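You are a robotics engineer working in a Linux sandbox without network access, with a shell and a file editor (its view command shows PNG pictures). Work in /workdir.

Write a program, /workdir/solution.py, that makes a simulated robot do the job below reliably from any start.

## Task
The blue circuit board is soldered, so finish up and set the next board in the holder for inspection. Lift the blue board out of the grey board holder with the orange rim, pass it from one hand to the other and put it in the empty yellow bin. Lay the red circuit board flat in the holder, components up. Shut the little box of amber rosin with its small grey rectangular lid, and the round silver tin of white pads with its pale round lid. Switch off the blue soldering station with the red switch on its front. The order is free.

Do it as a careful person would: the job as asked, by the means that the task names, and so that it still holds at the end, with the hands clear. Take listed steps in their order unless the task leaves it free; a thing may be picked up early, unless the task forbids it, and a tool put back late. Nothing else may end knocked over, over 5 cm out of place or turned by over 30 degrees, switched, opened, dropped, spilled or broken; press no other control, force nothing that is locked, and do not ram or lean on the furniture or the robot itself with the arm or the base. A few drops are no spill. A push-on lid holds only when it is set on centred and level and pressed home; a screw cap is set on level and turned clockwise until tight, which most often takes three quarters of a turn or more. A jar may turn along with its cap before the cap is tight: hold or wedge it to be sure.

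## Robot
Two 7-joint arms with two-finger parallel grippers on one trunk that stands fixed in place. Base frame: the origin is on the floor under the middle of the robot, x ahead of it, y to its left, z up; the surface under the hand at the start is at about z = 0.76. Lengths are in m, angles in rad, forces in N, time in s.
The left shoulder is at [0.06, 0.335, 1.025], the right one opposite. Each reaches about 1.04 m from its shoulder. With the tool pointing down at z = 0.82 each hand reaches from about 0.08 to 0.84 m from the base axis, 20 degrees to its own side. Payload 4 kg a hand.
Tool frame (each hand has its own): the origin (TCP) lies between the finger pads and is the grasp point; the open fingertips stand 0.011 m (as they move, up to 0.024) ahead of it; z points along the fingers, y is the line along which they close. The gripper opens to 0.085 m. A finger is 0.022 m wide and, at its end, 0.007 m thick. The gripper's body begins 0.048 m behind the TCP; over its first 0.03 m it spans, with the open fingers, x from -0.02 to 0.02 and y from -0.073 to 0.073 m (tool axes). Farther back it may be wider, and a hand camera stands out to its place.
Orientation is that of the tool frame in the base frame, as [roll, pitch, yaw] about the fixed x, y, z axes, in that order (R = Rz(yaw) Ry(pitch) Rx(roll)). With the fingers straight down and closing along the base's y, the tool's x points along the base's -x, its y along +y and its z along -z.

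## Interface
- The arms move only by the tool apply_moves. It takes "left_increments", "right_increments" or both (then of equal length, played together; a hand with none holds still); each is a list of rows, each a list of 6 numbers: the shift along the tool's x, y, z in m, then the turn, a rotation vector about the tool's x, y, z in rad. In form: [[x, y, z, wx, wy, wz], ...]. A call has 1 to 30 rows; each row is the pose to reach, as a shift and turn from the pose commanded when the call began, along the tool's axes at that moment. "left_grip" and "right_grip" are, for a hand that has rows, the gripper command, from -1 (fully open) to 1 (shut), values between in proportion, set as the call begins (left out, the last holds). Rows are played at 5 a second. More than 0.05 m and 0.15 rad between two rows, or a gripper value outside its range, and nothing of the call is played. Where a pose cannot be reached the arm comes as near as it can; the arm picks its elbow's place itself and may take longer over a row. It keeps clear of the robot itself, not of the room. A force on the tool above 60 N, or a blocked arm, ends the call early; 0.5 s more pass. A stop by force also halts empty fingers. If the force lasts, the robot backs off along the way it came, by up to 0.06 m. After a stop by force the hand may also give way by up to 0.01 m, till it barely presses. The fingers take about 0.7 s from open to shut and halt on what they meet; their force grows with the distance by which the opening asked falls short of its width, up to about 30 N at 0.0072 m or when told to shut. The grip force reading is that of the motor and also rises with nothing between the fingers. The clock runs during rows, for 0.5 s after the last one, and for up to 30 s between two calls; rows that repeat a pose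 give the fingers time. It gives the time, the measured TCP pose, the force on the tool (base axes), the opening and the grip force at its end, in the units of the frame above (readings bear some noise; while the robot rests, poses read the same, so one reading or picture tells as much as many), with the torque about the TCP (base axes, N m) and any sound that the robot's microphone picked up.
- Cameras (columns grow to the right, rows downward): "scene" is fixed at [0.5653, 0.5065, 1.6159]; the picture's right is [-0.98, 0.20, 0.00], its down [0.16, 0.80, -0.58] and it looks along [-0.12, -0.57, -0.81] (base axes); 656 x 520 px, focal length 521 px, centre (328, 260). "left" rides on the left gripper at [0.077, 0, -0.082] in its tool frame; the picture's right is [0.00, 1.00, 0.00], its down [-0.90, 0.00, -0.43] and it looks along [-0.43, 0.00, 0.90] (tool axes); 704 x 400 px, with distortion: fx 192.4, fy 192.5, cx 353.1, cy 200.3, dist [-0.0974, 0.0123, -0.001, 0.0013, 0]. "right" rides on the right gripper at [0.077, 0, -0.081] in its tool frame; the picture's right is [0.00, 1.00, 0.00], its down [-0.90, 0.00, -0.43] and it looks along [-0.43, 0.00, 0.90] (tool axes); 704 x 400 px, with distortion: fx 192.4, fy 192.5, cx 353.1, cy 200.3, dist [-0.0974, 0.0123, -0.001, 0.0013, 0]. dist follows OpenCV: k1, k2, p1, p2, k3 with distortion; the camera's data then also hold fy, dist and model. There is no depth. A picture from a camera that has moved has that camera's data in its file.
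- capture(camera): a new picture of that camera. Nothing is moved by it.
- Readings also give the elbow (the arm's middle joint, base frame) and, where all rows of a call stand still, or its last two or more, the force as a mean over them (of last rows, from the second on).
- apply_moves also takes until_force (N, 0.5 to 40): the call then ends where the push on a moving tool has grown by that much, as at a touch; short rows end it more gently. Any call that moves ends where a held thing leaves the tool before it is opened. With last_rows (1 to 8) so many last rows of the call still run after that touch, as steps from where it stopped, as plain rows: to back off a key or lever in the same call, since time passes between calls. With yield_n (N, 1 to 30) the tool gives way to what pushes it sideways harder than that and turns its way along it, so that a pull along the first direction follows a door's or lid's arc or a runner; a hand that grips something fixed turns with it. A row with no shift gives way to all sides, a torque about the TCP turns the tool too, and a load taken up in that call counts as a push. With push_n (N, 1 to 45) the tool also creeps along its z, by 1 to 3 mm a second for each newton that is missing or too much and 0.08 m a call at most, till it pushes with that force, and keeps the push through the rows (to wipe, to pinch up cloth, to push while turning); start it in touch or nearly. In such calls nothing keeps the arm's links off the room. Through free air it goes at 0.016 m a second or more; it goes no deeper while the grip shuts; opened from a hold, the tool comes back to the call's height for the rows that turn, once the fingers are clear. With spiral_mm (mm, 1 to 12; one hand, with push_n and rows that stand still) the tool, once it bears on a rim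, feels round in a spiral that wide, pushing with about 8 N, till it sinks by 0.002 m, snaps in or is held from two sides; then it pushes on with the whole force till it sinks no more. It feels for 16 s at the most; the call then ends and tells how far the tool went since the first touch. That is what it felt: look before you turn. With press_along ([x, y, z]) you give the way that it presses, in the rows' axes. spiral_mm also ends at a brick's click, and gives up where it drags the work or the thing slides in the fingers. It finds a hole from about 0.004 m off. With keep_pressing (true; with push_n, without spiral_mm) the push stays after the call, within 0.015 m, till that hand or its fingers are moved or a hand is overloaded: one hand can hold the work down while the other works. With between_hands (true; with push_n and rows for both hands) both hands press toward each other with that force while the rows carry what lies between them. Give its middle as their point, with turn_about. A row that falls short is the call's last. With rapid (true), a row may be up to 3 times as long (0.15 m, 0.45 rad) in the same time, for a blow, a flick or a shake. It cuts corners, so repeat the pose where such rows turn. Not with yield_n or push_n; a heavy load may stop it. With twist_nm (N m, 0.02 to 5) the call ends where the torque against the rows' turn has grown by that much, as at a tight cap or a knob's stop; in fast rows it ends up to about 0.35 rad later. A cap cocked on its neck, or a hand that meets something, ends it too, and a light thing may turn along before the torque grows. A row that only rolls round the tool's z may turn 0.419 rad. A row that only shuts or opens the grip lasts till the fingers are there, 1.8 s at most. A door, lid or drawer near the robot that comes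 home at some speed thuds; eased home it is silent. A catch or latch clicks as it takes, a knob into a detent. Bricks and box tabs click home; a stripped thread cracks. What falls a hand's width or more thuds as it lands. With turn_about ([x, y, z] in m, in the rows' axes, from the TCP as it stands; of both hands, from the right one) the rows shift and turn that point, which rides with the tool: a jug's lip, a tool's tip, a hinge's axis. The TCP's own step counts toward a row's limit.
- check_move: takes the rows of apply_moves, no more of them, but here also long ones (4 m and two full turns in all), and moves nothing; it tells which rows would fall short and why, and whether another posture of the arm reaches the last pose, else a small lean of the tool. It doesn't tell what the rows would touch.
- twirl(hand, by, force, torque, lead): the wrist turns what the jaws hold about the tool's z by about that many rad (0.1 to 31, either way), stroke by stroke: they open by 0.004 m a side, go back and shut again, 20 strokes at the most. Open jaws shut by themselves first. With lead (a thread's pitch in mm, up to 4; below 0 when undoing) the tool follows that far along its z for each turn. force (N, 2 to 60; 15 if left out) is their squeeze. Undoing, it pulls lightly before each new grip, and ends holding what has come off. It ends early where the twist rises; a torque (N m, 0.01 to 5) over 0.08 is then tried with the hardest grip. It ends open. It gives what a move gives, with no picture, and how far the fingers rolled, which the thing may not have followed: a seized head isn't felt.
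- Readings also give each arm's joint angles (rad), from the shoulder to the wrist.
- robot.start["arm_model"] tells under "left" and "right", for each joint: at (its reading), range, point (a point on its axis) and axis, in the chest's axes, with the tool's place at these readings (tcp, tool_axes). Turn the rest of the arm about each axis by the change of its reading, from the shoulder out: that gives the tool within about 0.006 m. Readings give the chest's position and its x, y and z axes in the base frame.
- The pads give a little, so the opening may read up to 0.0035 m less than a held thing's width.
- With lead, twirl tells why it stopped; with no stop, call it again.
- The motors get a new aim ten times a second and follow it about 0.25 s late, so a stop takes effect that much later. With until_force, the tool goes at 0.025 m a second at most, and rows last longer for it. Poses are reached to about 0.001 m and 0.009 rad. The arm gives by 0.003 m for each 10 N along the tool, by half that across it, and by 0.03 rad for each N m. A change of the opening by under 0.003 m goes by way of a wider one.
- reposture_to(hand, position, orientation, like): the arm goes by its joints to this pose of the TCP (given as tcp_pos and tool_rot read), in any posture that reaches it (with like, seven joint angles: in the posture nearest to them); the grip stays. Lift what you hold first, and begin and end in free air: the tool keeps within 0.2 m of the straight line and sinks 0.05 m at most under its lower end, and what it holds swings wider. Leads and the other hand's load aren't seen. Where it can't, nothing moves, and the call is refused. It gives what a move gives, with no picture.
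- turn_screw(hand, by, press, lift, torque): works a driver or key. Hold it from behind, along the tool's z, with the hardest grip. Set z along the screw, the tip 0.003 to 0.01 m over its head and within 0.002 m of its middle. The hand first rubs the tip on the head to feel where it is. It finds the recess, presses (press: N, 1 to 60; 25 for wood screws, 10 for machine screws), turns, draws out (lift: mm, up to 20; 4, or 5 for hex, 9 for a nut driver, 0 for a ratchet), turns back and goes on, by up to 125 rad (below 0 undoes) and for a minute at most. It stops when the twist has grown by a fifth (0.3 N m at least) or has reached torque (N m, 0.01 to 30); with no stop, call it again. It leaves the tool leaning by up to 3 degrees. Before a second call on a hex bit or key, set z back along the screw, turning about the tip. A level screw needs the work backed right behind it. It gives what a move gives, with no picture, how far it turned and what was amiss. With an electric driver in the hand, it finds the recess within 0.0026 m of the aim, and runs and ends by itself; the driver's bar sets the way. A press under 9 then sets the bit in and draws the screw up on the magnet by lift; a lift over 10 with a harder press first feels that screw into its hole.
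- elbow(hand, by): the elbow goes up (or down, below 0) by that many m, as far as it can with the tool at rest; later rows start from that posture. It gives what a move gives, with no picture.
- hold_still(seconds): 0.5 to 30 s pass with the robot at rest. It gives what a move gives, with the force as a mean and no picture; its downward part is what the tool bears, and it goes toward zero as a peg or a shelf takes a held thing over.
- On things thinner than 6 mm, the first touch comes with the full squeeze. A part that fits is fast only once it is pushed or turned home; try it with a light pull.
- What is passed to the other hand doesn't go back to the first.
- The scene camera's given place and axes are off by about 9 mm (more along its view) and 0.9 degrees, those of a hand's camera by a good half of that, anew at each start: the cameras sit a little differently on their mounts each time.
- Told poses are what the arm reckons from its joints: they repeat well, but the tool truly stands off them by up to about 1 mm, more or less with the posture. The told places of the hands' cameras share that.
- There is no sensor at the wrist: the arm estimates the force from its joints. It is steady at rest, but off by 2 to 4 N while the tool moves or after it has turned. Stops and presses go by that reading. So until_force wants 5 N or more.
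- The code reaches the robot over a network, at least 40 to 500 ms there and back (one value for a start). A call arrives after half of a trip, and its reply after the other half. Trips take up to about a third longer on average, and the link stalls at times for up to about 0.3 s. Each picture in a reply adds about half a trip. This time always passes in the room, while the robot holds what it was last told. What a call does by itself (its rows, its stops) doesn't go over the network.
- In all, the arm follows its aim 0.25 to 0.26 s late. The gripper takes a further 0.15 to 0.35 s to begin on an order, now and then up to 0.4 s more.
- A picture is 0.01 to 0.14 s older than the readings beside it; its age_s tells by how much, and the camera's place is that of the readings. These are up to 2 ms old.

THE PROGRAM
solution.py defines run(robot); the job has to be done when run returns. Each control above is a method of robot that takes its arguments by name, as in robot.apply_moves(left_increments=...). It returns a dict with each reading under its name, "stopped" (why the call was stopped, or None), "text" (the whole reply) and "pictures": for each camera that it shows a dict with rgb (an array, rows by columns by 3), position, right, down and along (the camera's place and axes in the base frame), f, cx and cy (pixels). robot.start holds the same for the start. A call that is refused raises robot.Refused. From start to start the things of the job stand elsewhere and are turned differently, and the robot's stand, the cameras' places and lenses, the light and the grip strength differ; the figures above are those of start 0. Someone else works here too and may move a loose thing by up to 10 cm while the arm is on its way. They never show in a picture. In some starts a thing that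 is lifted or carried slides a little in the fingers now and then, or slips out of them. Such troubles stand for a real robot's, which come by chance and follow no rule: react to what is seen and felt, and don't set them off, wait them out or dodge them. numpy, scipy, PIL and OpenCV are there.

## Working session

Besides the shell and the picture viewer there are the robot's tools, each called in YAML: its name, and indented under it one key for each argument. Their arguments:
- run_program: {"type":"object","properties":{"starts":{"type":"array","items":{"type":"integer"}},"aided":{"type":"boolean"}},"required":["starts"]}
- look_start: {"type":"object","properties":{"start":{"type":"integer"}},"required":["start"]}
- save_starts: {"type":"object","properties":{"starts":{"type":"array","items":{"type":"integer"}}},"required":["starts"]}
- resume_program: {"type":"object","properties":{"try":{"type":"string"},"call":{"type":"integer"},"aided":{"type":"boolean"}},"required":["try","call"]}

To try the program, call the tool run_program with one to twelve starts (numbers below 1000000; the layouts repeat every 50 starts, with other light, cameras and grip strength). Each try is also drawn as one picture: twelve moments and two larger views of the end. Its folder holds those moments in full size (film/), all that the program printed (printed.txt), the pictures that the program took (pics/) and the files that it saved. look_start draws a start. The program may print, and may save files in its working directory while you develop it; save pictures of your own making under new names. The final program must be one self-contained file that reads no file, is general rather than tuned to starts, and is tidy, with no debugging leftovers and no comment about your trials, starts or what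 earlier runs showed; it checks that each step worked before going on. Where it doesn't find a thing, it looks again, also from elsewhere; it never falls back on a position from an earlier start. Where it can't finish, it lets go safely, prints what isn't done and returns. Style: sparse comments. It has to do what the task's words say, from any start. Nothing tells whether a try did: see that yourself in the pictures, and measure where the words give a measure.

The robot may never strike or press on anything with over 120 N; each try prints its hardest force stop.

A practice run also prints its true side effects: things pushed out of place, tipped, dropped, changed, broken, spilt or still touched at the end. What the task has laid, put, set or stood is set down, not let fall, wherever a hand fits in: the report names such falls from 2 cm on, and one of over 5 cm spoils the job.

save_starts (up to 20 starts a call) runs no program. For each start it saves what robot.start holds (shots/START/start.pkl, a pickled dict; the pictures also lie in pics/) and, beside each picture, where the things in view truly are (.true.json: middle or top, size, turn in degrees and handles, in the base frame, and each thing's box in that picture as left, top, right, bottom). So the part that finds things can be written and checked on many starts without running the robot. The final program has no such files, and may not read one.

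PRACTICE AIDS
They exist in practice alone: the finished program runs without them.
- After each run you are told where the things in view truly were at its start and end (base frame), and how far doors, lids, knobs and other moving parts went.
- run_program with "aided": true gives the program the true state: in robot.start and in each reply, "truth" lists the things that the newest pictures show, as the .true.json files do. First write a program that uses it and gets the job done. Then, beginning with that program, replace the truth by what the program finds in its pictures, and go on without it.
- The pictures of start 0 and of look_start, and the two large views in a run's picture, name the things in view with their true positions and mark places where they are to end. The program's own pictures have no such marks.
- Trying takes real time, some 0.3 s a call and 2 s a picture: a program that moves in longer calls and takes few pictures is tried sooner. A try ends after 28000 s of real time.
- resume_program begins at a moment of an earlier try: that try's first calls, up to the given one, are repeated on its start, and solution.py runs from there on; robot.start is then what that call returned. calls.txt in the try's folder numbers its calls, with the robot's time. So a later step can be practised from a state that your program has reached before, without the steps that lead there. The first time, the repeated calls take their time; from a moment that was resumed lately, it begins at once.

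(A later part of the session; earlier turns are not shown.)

View /workdir/v/a.png

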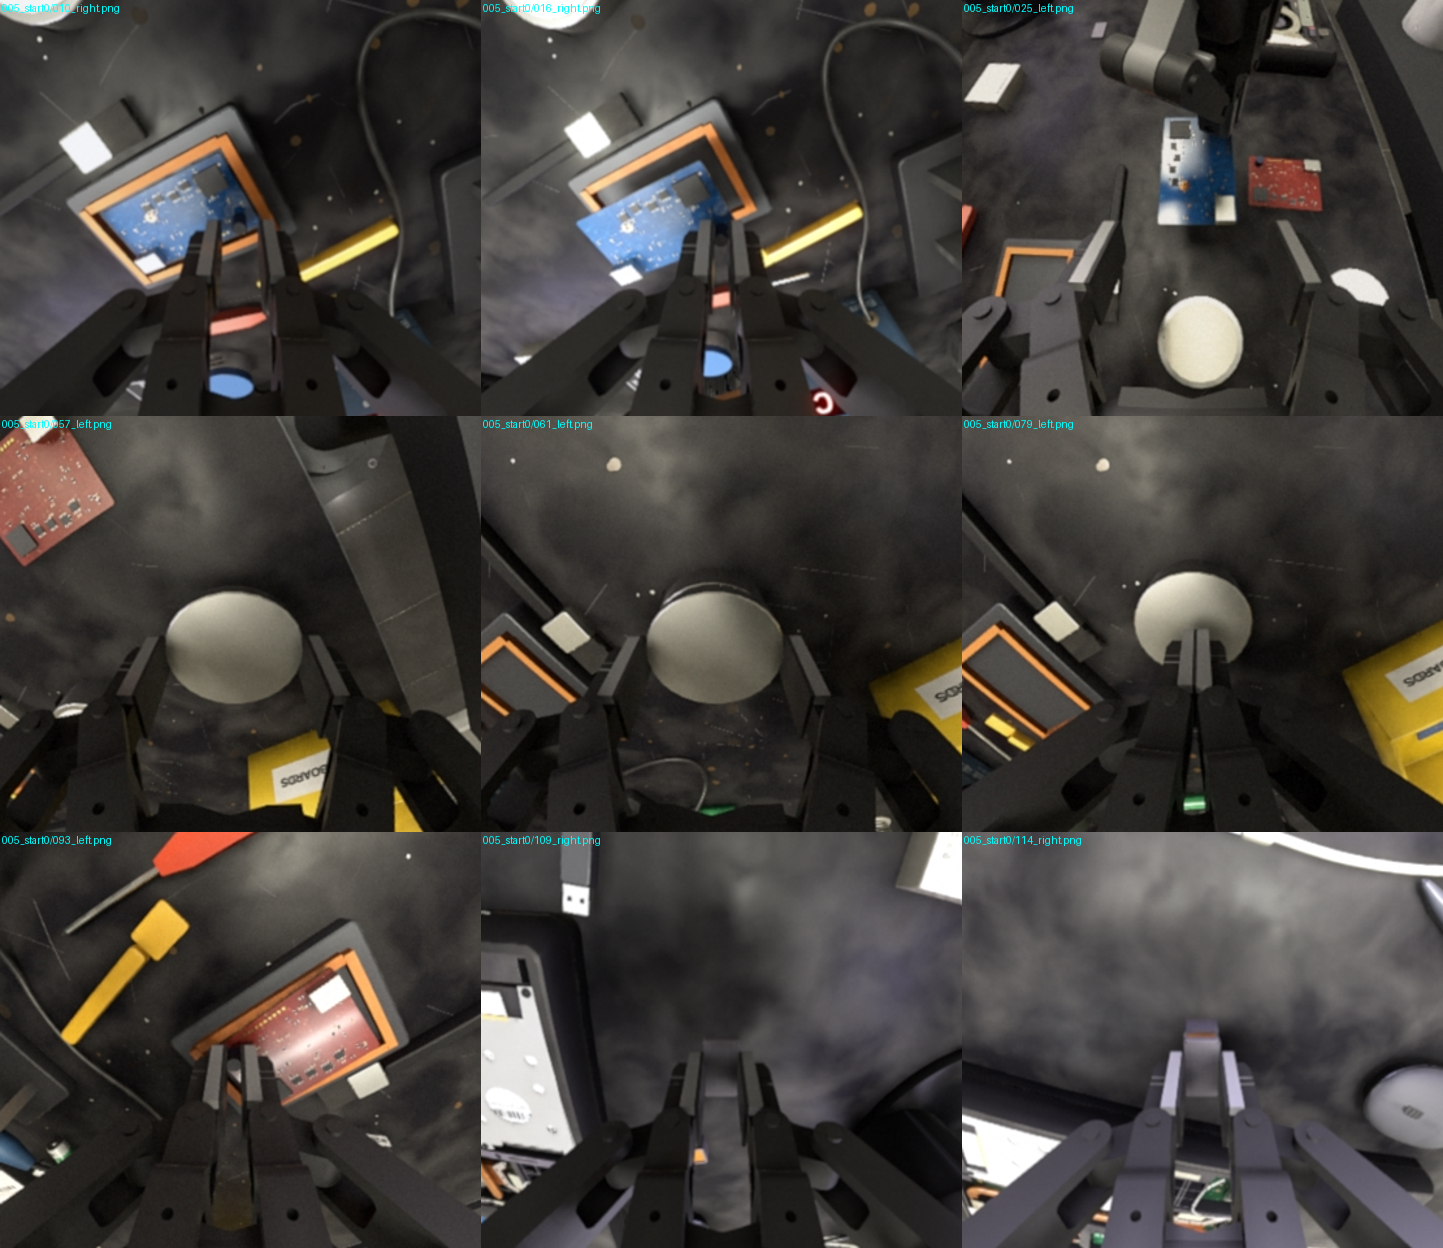

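```bash
mkdir -p /workdir/src && cd /workdir && cat > src/a_geometry.py <<'E'
"""Finish up at the soldering bench: swap the boards, shut both containers, switch the station off.

Poses are 4x4 frames in the base frame. A thing's frame lies in the middle of its underside.
"""
import cv2
import numpy as np
from scipy import ndimage
from scipy.optimize import least_squares
from scipy.spatial.transform import Rotation

TABLE = 0.76
PI = np.pi
FLIP = np.diag([-1.0, 1.0, -1.0, 1.0])
norm, inv = np.linalg.norm, np.linalg.inv


class Setback(Exception):
    """A step did not go as planned; it may be tried again after a new look."""


# ---------------------------------------------------------------- geometry

def shift(x=0.0, y=0.0, z=0.0):
    frame = np.eye(4)
    frame[:3, 3] = x, y, z
    return frame


def turn(x=0.0, y=0.0, z=0.0):
    frame = np.eye(4)
    frame[:3, :3] = cv2.Rodrigues(np.array([x, y, z], float))[0]
    return frame


def nudge(six):
    return shift(*six[:3]) @ turn(*six[3:])


def six_of(frame):
    return np.r_[frame[:3, 3], Rotation.from_matrix(frame[:3, :3]).as_rotvec()]


def at(frame, points=(0.0, 0.0, 0.0)):
    return np.asarray(points) @ frame[:3, :3].T + frame[:3, 3]


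def wrap(angle):
    return (angle + PI) % (2 * PI) - PI


def bearing(vector):
    return np.arctan2(vector[1], vector[0])


def yaw_of(frame):
    return bearing(frame[:, 0])


def tilt_of(frame):
    return np.arccos(np.clip(frame[2, 2], -1, 1))


def down(position, yaw, tilt=0.0):
    """Fingers down, the camera behind them as seen along yaw; tilt > 0 lowers the camera."""
    return shift(*position) @ turn(z=yaw) @ turn(y=-tilt) @ FLIP


def at_height(frame, z):
    return shift(z=z - frame[2, 3]) @ frame


def tip(width):
    """How far the fingertips stand ahead of the TCP at this opening."""
    return 0.0111 + 0.955 * (np.sqrt(0.0571 ** 2 - (width / 2 - 0.0049) ** 2) - 0.043)


E
cat > src/b_hand.py <<'E'
# ---------------------------------------------------------------- arms

class Chain:
    """Kinematics of one arm."""

    def __init__(self, model, chest):
        self.home = np.array(model["at"])
        self.low, self.high = np.array(model["range"]).T
        self.points = at(chest, model["point"])
        self.axes = np.array(model["axis"]) @ chest[:3, :3].T
        self.tool = chest @ shift(*model["tcp"])
        self.tool[:3, :3] = Rotation.from_matrix(chest[:3, :3] @ np.array(model["tool_axes"]).T).as_matrix()
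        self.shoulder = self.points[1]

    def forward(self, angles):
        moved, points, axes = np.eye(4), [], []
        for point, axis, angle in zip(self.points, self.axes, angles - self.home):
            points.append(at(moved, point))
            axes.append(moved[:3, :3] @ axis)
            moved = moved @ turn(*axis * angle)
            moved[:3, 3] += points[-1] - at(moved, point)
        return moved @ self.tool, np.array(points), np.array(axes)

    def heading(self, frame):
        return bearing(at(frame, (0, 0, -0.31)) - self.shoulder)

    def split(self, frame):
        """A tool pose as position, lean and yaw, the yaw unwound as the last joint's range asks."""
        x, y, z, w = Rotation.from_matrix((frame @ FLIP)[:3, :3]).as_quat()
        heading = self.heading(frame)
        yaw = heading + (2 * np.arctan2(z, w) - heading) % (2 * PI)
        return np.r_[at(frame), six_of(frame @ FLIP @ turn(z=-yaw))[3:5], yaw]

    def solve(self, frame, margin=0.15):
        """Joint angles with the elbow up, or None if the pose is out of easy reach."""
        heading, side = self.heading(frame), self.axes[0, 2]
        roll = (self.split(frame)[5] - heading - PI) * self.axes[6, 2]
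        angles = np.array([heading * side, 0.7, 0.0, 1.2, 0.0, 1.0, roll])
        for _ in range(40):
            tool, points, axes = self.forward(angles)
            miss = np.r_[at(frame) - at(tool), 0.3 * six_of(frame @ inv(tool))[3:]]
            if norm(miss) < 2e-4:
                return angles
            jacobian = np.vstack([np.cross(axes, at(tool) - points).T, 0.3 * axes.T])
            jacobian[:, 2] = 0
            step = jacobian.T @ np.linalg.solve(jacobian @ jacobian.T + 1e-4 * np.eye(6), miss)
            angles = np.clip(angles + step / max(1, abs(step).max() / 0.4), self.low + margin, self.high - margin)
        return None


class Hand:
    def __init__(self, robot, side, readings):
        self.robot, self.side, self.readings = robot, side, readings
        chest = shift(*readings["chest position"])
        chest[:3, :3] = np.array(readings["chest axes"]).T
        self.chain = Chain(readings["arm_model"][side], chest)
        self.aim = self.pose
        self.mount = np.zeros(6)
        self.heard = []

    @property
    def pose(self):
        frame = shift(*self.readings[self.side + "_tcp_pos"])
        frame[:3, :3] = Rotation.from_euler("xyz", self.readings[self.side + "_tool_rot"]).as_matrix()
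        return frame

    @property
    def width(self):
        return self.readings[self.side + "_width"]

    @property
    def angles(self):
        return np.array(self.readings[self.side + "_joint angles"])

    def call(self, control, **arguments):
        try:
            reply = getattr(self.robot, control)(**arguments)
        except self.robot.Refused as refusal:
            raise Setback(f"{control} was refused: {refusal}") from refusal
        self.readings.update(reply)
        self.heard += [line for line in reply["text"].splitlines() if line.startswith("heard")]
        return reply

    def play(self, frames, opening=None, **options):
        """Run through the poses, one a row. Returns why the robot stopped early, or None."""
        if opening is not None:
            options[self.side + "_grip"] = float(np.clip(1 - 2 * opening / 0.085, -1, 1))
        for first in range(0, len(frames), 30):
            part = frames[first:first + 30]
            options[self.side + "_increments"] = [six_of(inv(self.aim) @ frame).tolist() for frame in part]
            stopped = self.call("apply_moves", **options)["stopped"]
            self.aim = part[-1] if not stopped and self.is_at(part[-1], 0.002) else self.pose
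            if stopped:
                return stopped
        return None

    def is_at(self, frame, within):
        miss = six_of(inv(frame) @ self.pose)
        return norm(miss[:3]) < within and norm(miss[3:]) < 12 * within

    def line(self, goal, step, swing=0.13):
        begin, end = self.chain.split(self.aim), self.chain.split(goal)
        wound = self.chain.heading(self.aim) + PI + self.angles[6] * self.chain.axes[6, 2]
        begin[5] = wound + wrap(begin[5] - wound)
        rows = int(max(norm((end - begin)[:3]) / step, norm((end - begin)[3:]) / swing)) + 1
        return [shift(*p[:3]) @ turn(*p[3:5]) @ turn(z=p[5]) @ FLIP for p in np.linspace(begin, end, rows + 1)[1:]]

    def move(self, goal, step=0.03, opening=None, swing=0.13):
        stopped = self.play(self.line(goal, step, swing) + [goal], opening)
        if not stopped and not self.is_at(goal, 0.002):
            stopped = self.play(self.line(goal, step) + [goal])
        if stopped or not self.is_at(goal, 0.004):
            raise Setback(f"the {self.side} hand did not arrive ({stopped or 'out of reach'})")

    def feel(self, goal, force=5, step=0.002):
        """Move slowly toward the goal; true if something was touched on the way."""
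        return self.play(self.line(goal, step, 0.03), until_force=force) is not None

    def grip(self, opening):
        self.play([self.aim] * 3, opening)
        return self.width

    def press(self, force):
        self.play([self.aim] * 8, push_n=force)

    def swing_to(self, goal):
        angles = self.chain.solve(goal)
        if angles is None:
            raise Setback("a pose is out of reach")
        self.call("reposture_to", hand=self.side, position=at(goal).tolist(), like=angles.tolist(),
                  orientation=Rotation.from_matrix(goal[:3, :3]).as_euler("xyz").tolist())
        self.aim = goal if self.is_at(goal, 0.002) else self.pose

    def reaches(self, *frames):
        return all(self.chain.solve(frame) is not None for frame in frames)


E
cat > dev/log.py <<'E'

import pickle as _pk, sys as _sys, traceback as _tb
class Log:
    def __init__(s, robot):
        s.r=robot; s.start=robot.start; s.Refused=robot.Refused; s.T={}; s.shots=[]; s.state=dict(robot.start); s.n=0; s.note(robot.start)
        s.f=open('log.txt','w')
    def note(s,o):
        for t in o.get('truth') or []: s.T[t['name']]=t
    def say(s,*a):
        print(*a,file=s.f)
    def true(s,n,say=True):
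        t=s.T[n]
        if say: s.say('   TRUE',n,[t.get(k) for k in('centre','yaw','tilt','foot_top_z','now')])
        return shift(t['centre'][0],t['centre'][1],t['foot_top_z'][0] if 'foot_top_z' in t else t['centre'][2])@turn(z=np.radians(t.get('yaw') or 0))
    def __getattr__(s,name):
        def f(**k):
            s.n+=1
            who='<'.join(x.name for x in _tb.extract_stack()[-2:-8:-1] if x.name not in('call','play','run','<module>','<lambda>','<listcomp>'))
            try: o=getattr(s.r,name)(**k)
            except Exception as e:
                s.say(s.n,who,'REFUSED',e); raise
            s.note(o); s.state.update(o)
            if name=='capture':
                c=k['camera']; p=dict(o['pictures'][c]); p.pop('rgb'); p.update(cam=c,n=s.n,who=who,truth=dict(s.T),state={a:b for a,b in s.state.items() if a not in('pictures','text','arm_model','truth')})
                s.shots.append(p); s.say(s.n,'PIC',c,who)
            else:
                h=k.get('hand') or ('left' if 'left_increments' in k else 'right')
                ex=[l[:110] for l in o['text'].split('\n') if l.strip() and not l.startswith(('t:','left_','right_','chest','left joints','right joints','truth'))]
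                s.say(s.n,'%.0fs'%o['t'],h[0],who,' '.join('%.1f'%(x*1000) for x in o[h+'_tcp_pos']),'|',*['%.2f'%x for x in o[h+'_tool_rot']],'F',*o[h+'_ft_force'],'w %.1f'%(o[h+'_width']*1000),'q',*['%.1f'%x for x in o[h+'_joint angles']],*ex)
            return o
        return f
    def close(s):
        _pk.dump(s.shots,open('shots.pkl','wb')); s.f.close(); print(' '*3000)
E
cat > dev/e1.py <<'E'

def run(robot):
    L=Log(robot)
    try: go(L)
    except Exception: L.say(_tb.format_exc())
    finally: L.close()
def go(L):
    rd=dict(L.start); l,r=Hand(L,'left',rd),Hand(L,'right',rd)
    mode={11:0,38:1,-34:2}[int(L.T['rosin box']['yaw'])]
    r.swing_to(down((0.4,-0.35,1.0),-1.2)); l.swing_to(down((0.4,0.2,0.95),1.2))
    def look(): l.call('capture',camera='left')
    def pick(name,cap,z):
        B=L.true(name); c=at(B,(*cap,0)); c[2]=z+tip(0.008)
        g=[down(c,yaw_of(B)+bearing(cap)+k*PI/2) for k in (-1,1)]; g=[x for x in g if l.reaches(x)][0]
        l.move(at_height(g,0.87),opening=0.018); l.move(shift(z=0.008)@g); l.feel(g); l.grip(0); l.move(shift(z=0.04)@g,0.005); look()
        B2=L.true(name); B2[2,3]=B[2,3]+0.04
        return inv(l.pose)@B2
    H=pick('blue power board',(-0.029,0.015),0.7805)
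    l.move(at_height(l.aim,0.87)); b=L.true('yellow parts bin')
    l.move(shift(0.56,0.16,0.85)@turn(z=0)@inv(H)); l.move(shift(0.56,0.16,0.775)@turn(z=0)@inv(H)); l.grip(0.018); l.move(at_height(l.aim,0.87))
    H=pick('salvaged circuit board',(-0.0255,0.018),0.7665)
    bed=shift(0.58,0.07,0.774)@turn(z=-PI/2)
    def pose(dy,dz,t): return bed@shift(0,-0.026+dy,dz)@turn(x=t)@shift(y=0.026)@inv(H)
    N='salvaged circuit board'
    l.move(at_height(l.aim,0.85)); l.move(pose(0.003,0.04,0.12)); l.move(pose(0.003,0.009,0.12)); look(); L.true(N)
    l.feel(pose(0.003,0.002,0.12)); L.true(N)
    l.feel(pose(-0.002,0.002,0.12),step=0.0005); L.true(N); L.true('board holder'); look()
    if mode==0:
        l.feel(pose(-0.001,0.002,0.0),10); L.true(N)
        l.feel(pose(-0.001,-0.002,0.0),10,0.001); L.true(N)
    if mode==1:
        l.feel(pose(-0.002,-0.003,0.12),5,0.001); L.true(N)
    if mode==2:
        l.feel(pose(0.002,0.002,0.12),5,0.001); l.feel(pose(0.002,-0.003,0.12),5,0.001); L.true(N)
    l.grip(0.018); L.true(N); l.move(shift(z=0.03)@l.aim,opening=0.018); look(); L.true(N); L.true('board holder')
    if mode==2:
        g=down(at(bed,(0,0.026+0.014,0.0055+tip(0))),PI/2); l.move(shift(z=0.02)@g,opening=0); l.feel(g)
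        for d in (0.004,0.006,0.007,0.008,0.009):
            l.feel(shift(x=-d)@g,step=0.001); L.true(N); L.true('board holder')
        l.move(shift(z=0.02)@l.aim)
    g=down(at(bed,(0,0.014,0.012+tip(0))),PI/2); l.move(shift(z=0.01)@g,opening=0); l.feel(shift(z=-0.015)@g,10,0.001); L.true(N)
    l.move(shift(z=0.03)@g,opening=0.085); look(); L.true(N); L.true('board holder')
    g=down((0.45,0.0,0.83),2.0)
    for i in range(3):
        l.move(shift(z=0.015)@g); l.move(g,0.005); L.say('E',(six_of(inv(g)@l.pose)*1000).round(1))
    e=np.eye(4)
    for i in range(4):
        e=e@inv(l.pose)@g
        l.move(shift(z=0.015)@g@e); l.move(g@e,0.005); L.say('C',(six_of(inv(g)@l.pose)*1000).round(1))
E
cat src/a_geometry.py src/b_hand.py dev/log.py dev/e1.py > solution.py; python3 - <<'E'
import pickle,time,sys
sys.path.insert(0,'/workdir')
from solution import *
st=pickle.load(open('/workdir/shots/0/start.pkl','rb'))
for s in('left','right'):
    h=Hand(None,s,st)
    t=time.time()
    for y in np.arange(0,6.3,0.5):
        q=h.chain.solve(down((0.58,0.07,0.8),y)); print(s,y,None if q is None else q.round(2))
    print(time.time()-t)
E
```

```text
left 0.0 [ 0.46  0.88  0.    1.31 -0.    0.95  2.68]
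left 0.5 [ 0.46  0.88  0.    1.31 -0.    0.95  2.18]
left 1.0 [ 0.46  0.88  0.    1.31 -0.    0.95  1.68]
left 1.5 [ 0.46  0.88  0.    1.31 -0.    0.95  1.18]
left 2.0 [ 0.46  0.88  0.    1.31 -0.    0.95  0.68]
left 2.5 [ 0.46  0.88  0.    1.31 -0.    0.95  0.18]
left 3.0 [ 0.46  0.88  0.    1.31 -0.    0.95 -0.32]
left 3.5 [ 0.46  0.88  0.    1.31 -0.    0.95 -0.82]
left 4.0 [ 0.46  0.88  0.    1.31 -0.    0.95 -1.32]
left 4.5 [ 0.46  0.88  0.    1.31 -0.    0.95 -1.82]
left 5.0 [ 0.46  0.88  0.    1.31 -0.    0.95 -2.32]
left 5.5 [ 0.46  0.88  0.    1.31 -0.    0.95 -2.82]
left 6.0 None
0.044951438903808594
right 0.0 [0.65 1.06 0.   0.91 0.   1.17 2.49]
right 0.5 None
right 1.0 [ 0.65  1.06  0.    0.91  0.    1.17 -2.8 ]
right 1.5 [ 0.65  1.06  0.    0.91  0.    1.17 -2.3 ]
right 2.0 [ 0.65  1.06  0.    0.91  0.    1.17 -1.8 ]
right 2.5 [ 0.65  1.06  0.    0.91  0.    1.17 -1.3 ]
right 3.0 [ 0.65  1.06  0.    0.91  0.    1.17 -0.8 ]
right 3.5 [ 0.65  1.06  0.    0.91  0.    1.17 -0.3 ]
right 4.0 [0.65 1.06 0.   0.91 0.   1.17 0.2 ]
right 4.5 [0.65 1.06 0.   0.91 0.   1.17 0.7 ]
right 5.0 [0.65 1.06 0.   0.91 0.   1.17 1.2 ]
right 5.5 [0.65 1.06 0.   0.91 0.   1.17 1.7 ]
right 6.0 [0.65 1.06 0.   0.91 0.   1.17 2.2 ]
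0.04404044151306152
```

run_program:
  starts: [0,1,4]
  aided: true

```text
start 0: the program ran to its end; ended at 86 s after 50 calls; force stops 0; side effects: none; picture: runs/007_start0/film.png
truly, at the start (base frame, m): blue power board middle [0.58, 0.07, 0.779], turned -90.0 degrees; yellow parts bin middle [0.324, 0.282, 0.79], turned 0.0 degrees; salvaged circuit board middle [0.366, -0.043, 0.765], turned 174.0 degrees; board holder bed top [0.58, 0.07, 0.774], turned -90.0 degrees; rosin box middle [0.562, -0.375, 0.766], turned 11.0 degrees; alcohol pad tin middle [0.448, 0.087, 0.771], turned 40.0 degrees; soldering station switch middle [0.743, 0.084, 0.803], turned to 12.0 degrees (shut -12.0, open 12.0); laptop fan wheel middle [0.349, -0.254, 0.785], turned to 0.0 degrees (shut 0.0, open 360.0); battery lock slider middle [0.309, -0.231, 0.791], slid to 0.0 (shut 0.0, open 0.003); card reader middle [0.526, -0.19, 0.764], turned 77.0 degrees; drive caddy middle [0.466, -0.294, 0.785], turned -96.0 degrees; dust brush middle [0.524, 0.008, 0.765], turned 90.0 degrees; alcohol tin lid middle [0.32, 0.07, 0.761], turned -90.0 degrees; board holder middle [0.58, 0.07, 0.77], turned -90.0 degrees; rosin box lid middle [0.59, -0.28, 0.762], turned -90.0 degrees; iron cord middle [0.62, 0.195, 0.771]
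truly, at the end (base frame, m): blue power board middle [0.558, 0.163, 0.768], turned -1.0 degrees; yellow parts bin middle [0.324, 0.282, 0.79], turned 0.0 degrees; salvaged circuit board middle [0.58, 0.07, 0.782], turned -89.0 degrees; board holder bed top [0.578, 0.07, 0.774], turned -89.0 degrees; rosin box middle [0.562, -0.375, 0.766], turned 11.0 degrees; alcohol pad tin middle [0.448, 0.087, 0.771], turned 40.0 degrees; soldering station switch middle [0.743, 0.084, 0.803], turned to 12.0 degrees (shut -12.0, open 12.0); dust brush middle [0.524, 0.008, 0.765], turned 90.0 degrees; board holder middle [0.578, 0.07, 0.77], turned -89.0 degrees; alcohol tin lid middle [0.32, 0.07, 0.761], turned -90.0 degrees; card reader middle [0.526, -0.19, 0.764], turned 77.0 degrees; memory module middle [0.354, -0.391, 0.786], turned -96.0 degrees; memory module middle [0.344, -0.39, 0.782], turned -96.0 degrees; laptop middle [0.383, -0.384, 0.78], turned -96.0 degrees; drive caddy middle [0.466, -0.294, 0.785], turned -96.0 degrees; laptop lid middle [0.384, -0.384, 0.764], turned to -0.0 degrees (shut 0.0, open 130.0)
truly, parts that move: soldering station switch turns from -12 (shut) to 12 (open) degrees: 12 at the start, 12 to 12 on the way, 12 at the end; laptop fan wheel turns from 0 (shut) to 360 (open) degrees: 0 at the start, 0 to 0 on the way, 0 at the end; battery lock slider slides from 0 (shut) to 3 (open) mm: 0 at the start, 0 to 0 on the way, 0 at the end; laptop lid turns from 0 (shut) to 130 (open) degrees: -0 at the start, -0 to -0 on the way, -0 at the end; mouse main button slides from 0 (shut) to 1 (open) mm: -0 at the start, -0 to -0 on the way, -0 at the end; iron heat dial turns from -120 (shut) to 120 (open) degrees: -120 at the start, -120 to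 -120 on the way, -120 at the end

start 1: the program ran to its end; ended at 114 s after 60 calls; force stops 0; side effects: none; picture: runs/007_start1/film.png
truly, at the start (base frame, m): blue power board middle [0.58, 0.07, 0.779], turned -90.0 degrees; yellow parts bin middle [0.338, 0.214, 0.79], turned 64.0 degrees; salvaged circuit board middle [0.415, -0.046, 0.765], turned -75.0 degrees; board holder bed top [0.58, 0.07, 0.774], turned -90.0 degrees; rosin box middle [0.546, -0.115, 0.766], turned -34.0 degrees; alcohol pad tin middle [0.302, -0.083, 0.771], turned 78.0 degrees; soldering station switch middle [0.743, 0.084, 0.803], turned to 12.0 degrees (shut -12.0, open 12.0); drive caddy middle [0.466, -0.294, 0.785], turned -96.0 degrees; card reader middle [0.526, -0.19, 0.764], turned 77.0 degrees; laptop fan wheel middle [0.349, -0.254, 0.785], turned to 0.0 degrees (shut 0.0, open 360.0); rosin box lid middle [0.59, -0.28, 0.762], turned -90.0 degrees; battery lock slider middle [0.309, -0.231, 0.791], slid to 0.0 (shut 0.0, open 0.003); memory module middle [0.354, -0.391, 0.786], turned -96.0 degrees; laptop middle [0.383, -0.384, 0.78], turned -96.0 degrees; ashtray collar middle [0.72, -0.361, 0.847], turned -102.0 degrees; laptop lid middle [0.384, -0.384, 0.764], turned to -0.0 degrees (shut 0.0, open 130.0)
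truly, at the end (base frame, m): blue power board middle [0.557, 0.162, 0.768], turned -1.0 degrees; yellow parts bin middle [0.338, 0.214, 0.79], turned 64.0 degrees; salvaged circuit board middle [0.579, 0.069, 0.782], turned -90.0 degrees; board holder bed top [0.578, 0.07, 0.774], turned -90.0 degrees; rosin box middle [0.546, -0.115, 0.766], turned -34.0 degrees; alcohol pad tin middle [0.302, -0.083, 0.771], turned 78.0 degrees; soldering station switch middle [0.743, 0.084, 0.803], turned to 12.0 degrees (shut -12.0, open 12.0); dust brush middle [0.524, 0.008, 0.765], turned 90.0 degrees; board holder middle [0.578, 0.07, 0.77], turned -90.0 degrees; alcohol tin lid middle [0.32, 0.07, 0.761], turned -90.0 degrees; card reader middle [0.526, -0.19, 0.764], turned 77.0 degrees; memory module middle [0.354, -0.391, 0.786], turned -96.0 degrees; memory module middle [0.344, -0.39, 0.782], turned -96.0 degrees; laptop middle [0.383, -0.384, 0.78], turned -96.0 degrees; drive caddy middle [0.466, -0.294, 0.785], turned -96.0 degrees; laptop lid middle [0.384, -0.384, 0.764], turned to -0.0 degrees (shut 0.0, open 130.0)
truly, parts that move: soldering station switch turns from -12 (shut) to 12 (open) degrees: 12 at the start, 12 to 12 on the way, 12 at the end; laptop fan wheel turns from 0 (shut) to 360 (open) degrees: 0 at the start, 0 to 0 on the way, 0 at the end; battery lock slider slides from 0 (shut) to 3 (open) mm: 0 at the start, 0 to 0 on the way, 0 at the end; laptop lid turns from 0 (shut) to 130 (open) degrees: -0 at the start, -0 to -0 on the way, -0 at the end; mouse main button slides from 0 (shut) to 1 (open) mm: -0 at the start, -0 to -0 on the way, -0 at the end; iron heat dial turns from -120 (shut) to 120 (open) degrees: -120 at the start, -120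 to -120 on the way, -120 at the end

start 4: the program ran to its end; ended at 97 s after 51 calls; force stops 0; side effects: none; picture: runs/007_start4/film.png
truly, at the start (base frame, m): blue power board middle [0.58, 0.07, 0.779], turned -90.0 degrees; yellow parts bin middle [0.418, 0.254, 0.79], turned -12.0 degrees; salvaged circuit board middle [0.456, -0.042, 0.765], turned -36.0 degrees; board holder bed top [0.58, 0.07, 0.774], turned -90.0 degrees; rosin box middle [0.665, -0.079, 0.766], turned 38.0 degrees; alcohol pad tin middle [0.323, -0.012, 0.771], turned -21.0 degrees; soldering station switch middle [0.743, 0.084, 0.803], turned to 12.0 degrees (shut -12.0, open 12.0); card reader middle [0.526, -0.19, 0.764], turned 77.0 degrees; drive caddy middle [0.466, -0.294, 0.785], turned -96.0 degrees; rosin box lid middle [0.59, -0.28, 0.762], turned -90.0 degrees; laptop fan wheel middle [0.349, -0.254, 0.785], turned to 0.0 degrees (shut 0.0, open 360.0); rechargeable cell middle [0.578, 0.281, 0.767], turned -113.0 degrees; soldering iron middle [0.706, 0.24, 0.803], turned -90.0 degrees; rechargeable cell middle [0.566, 0.314, 0.767], turned -82.0 degrees; iron cord middle [0.62, 0.195, 0.771]; screw carton lid middle [0.699, -0.17, 0.777], turned -98.0 degrees
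truly, at the end (base frame, m): blue power board middle [0.558, 0.161, 0.768], turned -1.0 degrees; yellow parts bin middle [0.418, 0.254, 0.79], turned -12.0 degrees; salvaged circuit board middle [0.581, 0.068, 0.782], turned -82.0 degrees; board holder bed top [0.577, 0.07, 0.774], turned -88.0 degrees; rosin box middle [0.665, -0.079, 0.766], turned 38.0 degrees; alcohol pad tin middle [0.323, -0.012, 0.771], turned -21.0 degrees; soldering station switch middle [0.743, 0.084, 0.803], turned to 12.0 degrees (shut -12.0, open 12.0); dust brush middle [0.524, 0.008, 0.765], turned 90.0 degrees; board holder middle [0.577, 0.07, 0.77], turned -88.0 degrees; alcohol tin lid middle [0.32, 0.07, 0.761], turned -90.0 degrees; card reader middle [0.526, -0.19, 0.764], turned 77.0 degrees; memory module middle [0.354, -0.391, 0.786], turned -96.0 degrees; memory module middle [0.344, -0.39, 0.782], turned -96.0 degrees; laptop middle [0.383, -0.384, 0.78], turned -96.0 degrees; drive caddy middle [0.466, -0.294, 0.785], turned -96.0 degrees; laptop lid middle [0.384, -0.384, 0.764], turned to -0.0 degrees (shut 0.0, open 130.0)
truly, parts that move: soldering station switch turns from -12 (shut) to 12 (open) degrees: 12 at the start, 12 to 12 on the way, 12 at the end; laptop fan wheel turns from 0 (shut) to 360 (open) degrees: 0 at the start, 0 to 0 on the way, 0 at the end; laptop lid turns from 0 (shut) to 130 (open) degrees: -0 at the start, -0 to -0 on the way, -0 at the end; battery lock slider slides from 0 (shut) to 3 (open) mm: 0 at the start, 0 to 0 on the way, 0 at the end; mouse main button slides from 0 (shut) to 1 (open) mm: -0 at the start, -0 to -0 on the way, -0 at the end; iron heat dial turns from -120 (shut) to 120 (open) degrees: -120 at the start, -120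 to -120 on the way, -120 at the end; caddy screw turns from 0 (shut) to 720 (open) degrees: 0 at the start, 0 to 0 on the way, 0 at the end
```

```bash
cd /workdir && ls runs/007_start0; for s in 0 1 4; do echo == $s; tail -n +26 runs/007_start$s/log.txt | sed 's/ q [-0-9. ]*/ /' | cut -c1-130 | grep -v " 4[45][09]\.[0-9] "; done
```

```text
calls.txt
film
film.png
log.txt
pics
printed.txt
shots.pkl
solution.py
== 0
21 40s l move<go 597.7 95.4 850.0 | 3.07 0.10 2.52 F -0.4 0.5 -1.0 w 8.1 
22 41s l move<go 597.4 95.9 819.2 | 3.07 0.10 2.52 F -0.8 0.3 -1.8 w 8.1 
23 PIC left look<go<_run_code
   TRUE salvaged circuit board [[0.583, 0.07, 0.792], -90.0, 7, [0.783, 0.8], None]
24 43s l feel<go 597.0 95.7 811.8 | 3.07 0.09 2.52 F 0.3 -0.2 0.6 w 8.1 
   TRUE salvaged circuit board [[0.582, 0.07, 0.784], -90.0, 7, [0.776, 0.793], None]
25 46s l feel<go 593.0 95.6 812.1 | 3.07 0.10 2.52 F 2.8 -0.8 -0.1 w 8.1 
   TRUE salvaged circuit board [[0.578, 0.07, 0.785], -89.0, 7, [0.776, 0.793], None]
   TRUE board holder [[0.579, 0.07, 0.77], -89.0, 0, [0.76, 0.78], None]
26 PIC left look<go<_run_code
27 47s l feel<go 597.0 95.9 809.9 | 3.14 -0.00 2.52 F -2.5 -0.2 3.7 w 8.1 
   TRUE salvaged circuit board [[0.579, 0.071, 0.784], -89.0, 0, [0.779, 0.79], None]
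28 49s l feel<go 597.3 95.7 809.7 | 3.13 -0.00 2.53 F -0.3 0.7 1.2 w 8.1 stopped in row 7 (left hand): the force on the tool chang
   TRUE salvaged circuit board [[0.58, 0.07, 0.784], -89.0, 2, [0.777, 0.79], None]
29 50s l grip<go 596.9 95.0 809.6 | 3.14 0.00 2.52 F 0.1 0.9 0.1 w 17.7 
   TRUE salvaged circuit board [[0.58, 0.07, 0.782], -89.0, 6, [0.774, 0.79], None]
30 52s l move<go 597.1 95.2 839.0 | 3.14 0.00 2.52 F 0.3 1.6 -0.1 w 17.7 
31 PIC left look<go<_run_code
   TRUE salvaged circuit board [[0.58, 0.07, 0.782], -89.0, 6, [0.774, 0.79], None]
   TRUE board holder [[0.578, 0.07, 0.77], -89.0, 0, [0.76, 0.78], None]
32 58s l move<go 594.5 71.0 821.2 | 3.14 -0.01 -1.32 F 0.5 1.6 1.6 w 0.0 
33 60s l move<go 594.4 69.5 820.7 | 3.14 -0.01 -1.57 F 1.9 1.0 0.6 w 0.0 
34 65s l feel<go 594.7 69.5 804.6 | 3.14 -0.00 -1.57 F -0.7 -0.7 3.2 w 0.0 stopped in row 23 (left hand): the force on the tool ch
   TRUE salvaged circuit board [[0.58, 0.07, 0.782], -89.0, 6, [0.774, 0.79], None]
35 66s l move<go 593.5 70.0 840.2 | -3.14 -0.01 -1.57 F -1.7 -1.0 0.6 w 85.3 
36 PIC left look<go<_run_code
   TRUE salvaged circuit board [[0.58, 0.07, 0.782], -89.0, 6, [0.774, 0.79], None]
   TRUE board holder [[0.578, 0.07, 0.77], -89.0, 0, [0.76, 0.78], None]
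E [ 0.6  0.5  0.1 -3.6  3.   0.4]
E [ 0.6  0.6  0.5 -3.6  3.   0.4]
E [-0.1  0.4  0.3 -3.6  3.   0.4]
C [-0.1  0.5  0.3  0.4 -5.  -0.6]
C [-0.  -0.2  0.1  1.6  7.  -0.6]
C [ 0.2 -0.4 -0.4  0.4 -5.  -0.6]
C [ 0.1  0.2 -0.1  1.6  5.  -0.6]
== 1
21 44s l move<go 425.7 -16.4 850.0 | 3.14 0.00 2.79 F 0.5 -0.8 -0.3 w 8.0 
22 51s l move<go 534.6 55.2 850.0 | 3.12 -0.08 0.34 F -2.5 1.0 3.1 w 8.0 
23 55s l move<go 597.5 96.1 850.7 | 3.07 0.10 2.52 F -0.6 -0.5 0.3 w 8.0 
24 57s l move<go 597.2 96.1 819.4 | 3.07 0.10 2.52 F -1.6 -0.4 1.8 w 8.0 
25 PIC left look<go<_run_code
   TRUE salvaged circuit board [[0.583, 0.069, 0.792], -90.0, 7, [0.783, 0.8], None]
26 58s l feel<go 596.9 95.9 812.3 | 3.07 0.10 2.52 F 0.9 0.1 0.1 w 8.0 
   TRUE salvaged circuit board [[0.582, 0.069, 0.785], -90.0, 7, [0.776, 0.793], None]
27 61s l feel<go 592.7 95.7 812.5 | 3.07 0.10 2.52 F 2.1 1.3 -0.9 w 8.0 
   TRUE salvaged circuit board [[0.578, 0.069, 0.785], -90.0, 7, [0.776, 0.794], None]
   TRUE board holder [[0.579, 0.07, 0.77], -90.0, 0, [0.76, 0.78], None]
28 PIC left look<go<_run_code
29 63s l feel<go 595.3 96.1 812.1 | 3.07 0.10 2.52 F 0.3 -0.2 -0.6 w 8.0 
30 65s l feel<go 595.9 96.0 809.6 | 3.07 0.10 2.52 F 0.1 -0.4 1.9 w 8.0 stopped in row 6 (left hand): the force on the tool change
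   TRUE salvaged circuit board [[0.581, 0.069, 0.782], -90.0, 6, [0.774, 0.79], None]
31 67s l grip<go 595.9 96.0 809.6 | 3.07 0.10 2.52 F 0.4 -0.4 1.5 w 18.4 
   TRUE salvaged circuit board [[0.581, 0.069, 0.782], -90.0, 6, [0.774, 0.79], None]
32 68s l move<go 595.8 95.8 839.8 | 3.07 0.10 2.52 F -1.0 0.0 0.1 w 18.4 
33 PIC left look<go<_run_code
   TRUE salvaged circuit board [[0.581, 0.069, 0.782], -90.0, 6, [0.774, 0.79], None]
   TRUE board holder [[0.578, 0.07, 0.77], -90.0, 0, [0.76, 0.78], None]
34 75s l move<go 618.7 71.4 825.0 | -3.13 0.00 -1.32 F -1.3 0.2 3.3 w 0.0 
35 76s l move<go 619.8 70.1 823.3 | -3.14 0.00 -1.56 F -1.1 0.2 2.4 w 0.0 
36 79s l feel<go 620.3 70.2 803.9 | -3.14 0.00 -1.56 F -0.5 0.0 -0.9 w 0.0 
37 80s l feel<go 615.8 69.8 803.5 | -3.14 0.00 -1.56 F 0.9 0.8 -0.4 w 0.0 
   TRUE salvaged circuit board [[0.581, 0.069, 0.782], -90.0, 6, [0.774, 0.79], None]
   TRUE board holder [[0.578, 0.07, 0.77], -90.0, 0, [0.76, 0.78], None]
38 82s l feel<go 613.6 69.6 803.8 | -3.14 0.00 -1.56 F 0.1 -0.1 1.1 w 0.0 
   TRUE salvaged circuit board [[0.581, 0.069, 0.782], -90.0, 6, [0.774, 0.79], None]
   TRUE board holder [[0.578, 0.07, 0.77], -90.0, 0, [0.76, 0.78], None]
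39 83s l feel<go 613.0 70.2 803.9 | -3.14 0.00 -1.56 F 0.4 0.1 -0.3 w 0.0 
   TRUE salvaged circuit board [[0.581, 0.069, 0.782], -90.0, 6, [0.774, 0.79], None]
   TRUE board holder [[0.578, 0.07, 0.77], -90.0, 0, [0.76, 0.78], None]
40 84s l feel<go 611.7 69.8 804.4 | -3.14 0.00 -1.56 F -0.4 0.0 0.9 w 0.0 
   TRUE salvaged circuit board [[0.58, 0.069, 0.782], -90.0, 6, [0.774, 0.79], None]
   TRUE board holder [[0.578, 0.07, 0.77], -90.0, 0, [0.76, 0.78], None]
41 85s l feel<go 611.0 70.0 804.2 | -3.14 0.00 -1.56 F 0.7 -0.4 2.0 w 0.0 
   TRUE salvaged circuit board [[0.579, 0.069, 0.782], -90.0, 6, [0.774, 0.79], None]
   TRUE board holder [[0.578, 0.07, 0.77], -90.0, 0, [0.76, 0.78], None]
42 86s l move<go 610.7 70.0 823.9 | -3.14 0.00 -1.56 F 0.0 -0.1 0.4 w 0.0 
43 87s l move<go 593.9 70.1 820.3 | -3.14 0.00 -1.56 F 0.7 0.3 0.4 w 0.0 
44 92s l feel<go 593.6 69.4 804.4 | -3.14 0.00 -1.56 F -2.1 -0.2 1.6 w 0.0 stopped in row 25 (left hand): the force on the tool ch
   TRUE salvaged circuit board [[0.579, 0.069, 0.782], -90.0, 6, [0.774, 0.79], None]
45 94s l move<go 594.3 70.7 839.9 | -3.14 0.00 -1.57 F -0.1 -0.1 -0.3 w 82.8 
46 PIC left look<go<_run_code
   TRUE salvaged circuit board [[0.579, 0.069, 0.782], -90.0, 6, [0.774, 0.79], None]
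   TRUE board holder [[0.578, 0.07, 0.77], -90.0, 0, [0.76, 0.78], None]
E [-1.2 -0.5  0.5 -0.6  2.   5.4]
E [-1.3 -0.1  0.8 -0.6  2.   5.4]
E [-1.  -0.   0.7 -0.6  2.   5.4]
C [ 0.1 -0.6  0.1  0.6 -0.  -3.6]
C [-0.4  0.6 -0.2  0.6 -0.  -3.6]
C [ 0.3 -0.3  0.1 -0.6 -0.   5.4]
C [-0.  -0.1  0.2  0.6 -0.  -3.6]
== 4
21 42s l move<go 445.9 -12.3 849.9 | -3.14 0.00 -2.82 F 0.9 1.0 -1.2 w 7.9 
22 48s l move<go 553.6 64.0 850.2 | 3.07 -0.04 1.00 F -1.9 0.8 -4.1 w 7.6 
23 52s l move<go 596.7 96.0 849.5 | 3.07 0.10 2.52 F -0.1 -0.1 -1.7 w 7.6 
24 53s l move<go 597.0 95.6 819.2 | 3.07 0.10 2.52 F 0.5 1.1 -1.1 w 7.6 
25 PIC left look<go<_run_code
   TRUE salvaged circuit board [[0.585, 0.068, 0.791], -82.0, 6, [0.782, 0.801], None]
26 54s l feel<go 597.2 95.6 812.4 | 3.07 0.10 2.52 F -1.3 -1.4 1.8 w 7.6 
   TRUE salvaged circuit board [[0.586, 0.068, 0.785], -82.0, 5, [0.776, 0.794], None]
27 57s l feel<go 592.4 95.6 812.6 | 3.07 0.10 2.52 F 3.2 0.3 -0.6 w 7.6 
   TRUE salvaged circuit board [[0.581, 0.068, 0.785], -82.0, 5, [0.776, 0.794], None]
   TRUE board holder [[0.578, 0.07, 0.77], -89.0, 0, [0.76, 0.78], None]
28 PIC left look<go<_run_code
29 59s l feel<go 592.0 95.2 808.9 | 3.07 0.10 2.52 F 0.3 0.7 2.2 w 7.6 stopped in row 6 (left hand): the force on the tool changed
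   TRUE salvaged circuit board [[0.581, 0.068, 0.782], -82.0, 6, [0.774, 0.791], None]
30 61s l grip<go 592.0 95.2 808.9 | 3.07 0.10 2.52 F -0.6 0.1 0.6 w 18.0 
   TRUE salvaged circuit board [[0.581, 0.068, 0.782], -82.0, 6, [0.774, 0.791], None]
31 62s l move<go 592.0 95.2 839.2 | 3.07 0.10 2.52 F -0.7 1.0 -2.5 w 18.0 
32 PIC left look<go<_run_code
   TRUE salvaged circuit board [[0.581, 0.068, 0.782], -82.0, 6, [0.774, 0.791], None]
   TRUE board holder [[0.577, 0.07, 0.77], -88.0, 0, [0.76, 0.78], None]
33 69s l move<go 593.3 71.7 821.7 | -3.13 -0.00 -1.31 F -2.1 -0.7 -2.7 w 0.0 
34 70s l move<go 594.2 70.7 820.3 | 3.14 -0.00 -1.57 F -1.3 0.0 -1.3 w 0.0 
35 76s l feel<go 593.9 70.4 804.3 | 3.14 -0.00 -1.57 F -1.2 -0.5 1.6 w 0.0 stopped in row 25 (left hand): the force on the tool ch
   TRUE salvaged circuit board [[0.581, 0.068, 0.782], -82.0, 6, [0.774, 0.791], None]
36 77s l move<go 593.8 69.7 840.5 | 3.14 0.00 -1.58 F -0.7 0.6 -2.1 w 83.5 
37 PIC left look<go<_run_code
   TRUE salvaged circuit board [[0.581, 0.068, 0.782], -82.0, 6, [0.774, 0.791], None]
   TRUE board holder [[0.577, 0.07, 0.77], -88.0, 0, [0.76, 0.78], None]
E [0.1 0.8 1.1 1.6 0.  1.4]
E [0.5 0.4 0.4 1.6 0.  1.4]
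E [0.3 0.8 0.9 1.6 0.  1.4]
C [-0.3 -0.5 -0.4  1.6  0.   1.4]
C [0.3 0.  0.6 1.6 0.  1.4]
C [-0.2 -0.2 -0.4 -6.6 -2.  -7.6]
C [-0.  -0.1 -0.2  1.6  0.   2.4]
```

```bash
cd /workdir && grep -n "TRUE salv" runs/005_start0/printed.txt | cut -c1-170; sed -n 38,48p runs/007_start1/calls.txt | cut -c1-200; cat > dev/e2.py <<'E'

def run(robot):
    L=Log(robot)
    try: go(L)
    except Exception: L.say(_tb.format_exc())
    finally: L.close()
def go(L):
    rd=dict(L.start); L.say(list(rd)); l,r=Hand(L,'left',rd),Hand(L,'right',rd)
    def look(): l.call('capture',camera='left')
    N='salvaged circuit board'; look()
    bed=shift(0.58,0.07,0.774)@turn(z=-PI/2)
    g=down(at(bed,(0,0.026+0.014,0.0055+tip(0))),PI/2); l.move(shift(z=0.02)@g,opening=0); l.feel(g)
    for d in (0.008,0.009,0.010,0.011,0.012,0.013,0.015):
        l.feel(shift(x=-d)@g,step=0.001); L.true(N); L.true('board holder')
    l.move(shift(z=0.02)@l.aim); look()
    g=down(at(bed,(0,0.014,0.012+tip(0))),PI/2); l.move(shift(z=0.01)@g,opening=0); l.feel(shift(z=-0.015)@g,10,0.001); L.true(N)
    for f in (10,20):
        l.press(f); L.true(N)
    l.move(shift(z=0.03)@g,opening=0.085); look(); L.true(N); L.true('board holder')
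    l.move(down((0.575,0.07+0.077,0.80),PI/2)); look()
E
cat src/a_geometry.py src/b_hand.py dev/log.py dev/e2.py > solution.py
```

```text
63:   TRUE salvaged circuit board {'centre': [0.366, -0.043, 0.765], 'yaw': 174.0, 'tilt': 0, 'foot_top_z': [0.76, 0.771]}
70:   TRUE salvaged circuit board {'centre': [0.365, -0.044, 0.811], 'yaw': 174.0, 'tilt': 0, 'foot_top_z': [0.806, 0.817]}
74:   TRUE salvaged circuit board {'centre': [0.583, 0.069, 0.788], 'yaw': -86.0, 'tilt': 1, 'foot_top_z': [0.782, 0.794]}
76:   TRUE salvaged circuit board {'centre': [0.583, 0.069, 0.784], 'yaw': -86.0, 'tilt': 0, 'foot_top_z': [0.779, 0.79]}
79:   TRUE salvaged circuit board {'centre': [0.584, 0.069, 0.782], 'yaw': -87.0, 'tilt': 6, 'foot_top_z': [0.774, 0.791]}
38 81.8 s apply_moves
39 82.8 s apply_moves
40 83.8 s apply_moves
41 84.9 s apply_moves
42 85.9 s apply_moves
43 86.9 s apply_moves
44 92.5 s apply_moves
45 93.7 s apply_moves
46 93.9 s capture
47 96.0 s apply_moves
48 97.6 s apply_moves
```

resume_program:
  try: "007_start1"
  call: 42
  aided: true

```text
start 1: the program ran to its end; ended at 117 s after 21 calls; force stops 0; side effects: none; picture: runs/008_start1/film.png
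truly, at the start (base frame, m): blue power board middle [0.58, 0.07, 0.779], turned -90.0 degrees; yellow parts bin middle [0.338, 0.214, 0.79], turned 64.0 degrees; salvaged circuit board middle [0.415, -0.046, 0.765], turned -75.0 degrees; board holder bed top [0.58, 0.07, 0.774], turned -90.0 degrees; rosin box middle [0.546, -0.115, 0.766], turned -34.0 degrees; alcohol pad tin middle [0.302, -0.083, 0.771], turned 78.0 degrees; soldering station switch middle [0.743, 0.084, 0.803], turned to 12.0 degrees (shut -12.0, open 12.0); drive caddy middle [0.466, -0.294, 0.785], turned -96.0 degrees; card reader middle [0.526, -0.19, 0.764], turned 77.0 degrees; laptop fan wheel middle [0.349, -0.254, 0.785], turned to 0.0 degrees (shut 0.0, open 360.0); rosin box lid middle [0.59, -0.28, 0.762], turned -90.0 degrees; battery lock slider middle [0.309, -0.231, 0.791], slid to 0.0 (shut 0.0, open 0.003); memory module middle [0.354, -0.391, 0.786], turned -96.0 degrees; laptop middle [0.383, -0.384, 0.78], turned -96.0 degrees; ashtray collar middle [0.72, -0.361, 0.847], turned -102.0 degrees; laptop lid middle [0.384, -0.384, 0.764], turned to -0.0 degrees (shut 0.0, open 130.0)
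truly, at the end (base frame, m): blue power board middle [0.557, 0.162, 0.768], turned -1.0 degrees; yellow parts bin middle [0.338, 0.214, 0.79], turned 64.0 degrees; salvaged circuit board middle [0.578, 0.069, 0.779], turned -90.0 degrees; board holder bed top [0.578, 0.07, 0.774], turned -90.0 degrees; rosin box middle [0.546, -0.115, 0.766], turned -34.0 degrees; alcohol pad tin middle [0.302, -0.083, 0.771], turned 78.0 degrees; soldering station switch middle [0.743, 0.084, 0.803], turned to 12.0 degrees (shut -12.0, open 12.0); iron cord middle [0.62, 0.195, 0.771]; board holder middle [0.578, 0.07, 0.77], turned -90.0 degrees; paste spreader middle [0.66, 0.13, 0.764], turned -82.0 degrees; soldering iron middle [0.706, 0.24, 0.803], turned -90.0 degrees; rechargeable cell middle [0.578, 0.281, 0.767], turned -113.0 degrees; dust brush middle [0.524, 0.008, 0.765], turned 90.0 degrees; iron stand middle [0.7, 0.24, 0.786], turned -90.0 degrees; cross screwdriver middle [0.683, 0.06, 0.768], turned 82.0 degrees; iron heat dial middle [0.733, 0.124, 0.8], turned to -120.0 degrees (shut -120.0, open 120.0)
truly, parts that move: soldering station switch turns from -12 (shut) to 12 (open) degrees: 12 at the start, 12 to 12 on the way, 12 at the end; laptop fan wheel turns from 0 (shut) to 360 (open) degrees: 0 at the start, 0 to 0 on the way, 0 at the end; battery lock slider slides from 0 (shut) to 3 (open) mm: 0 at the start, 0 to 0 on the way, 0 at the end; laptop lid turns from 0 (shut) to 130 (open) degrees: -0 at the start, -0 to -0 on the way, -0 at the end; mouse main button slides from 0 (shut) to 1 (open) mm: -0 at the start, -0 to -0 on the way, -0 at the end; iron heat dial turns from -120 (shut) to 120 (open) degrees: -120 at the start, -120 to -120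 on the way, -120 at the end
```

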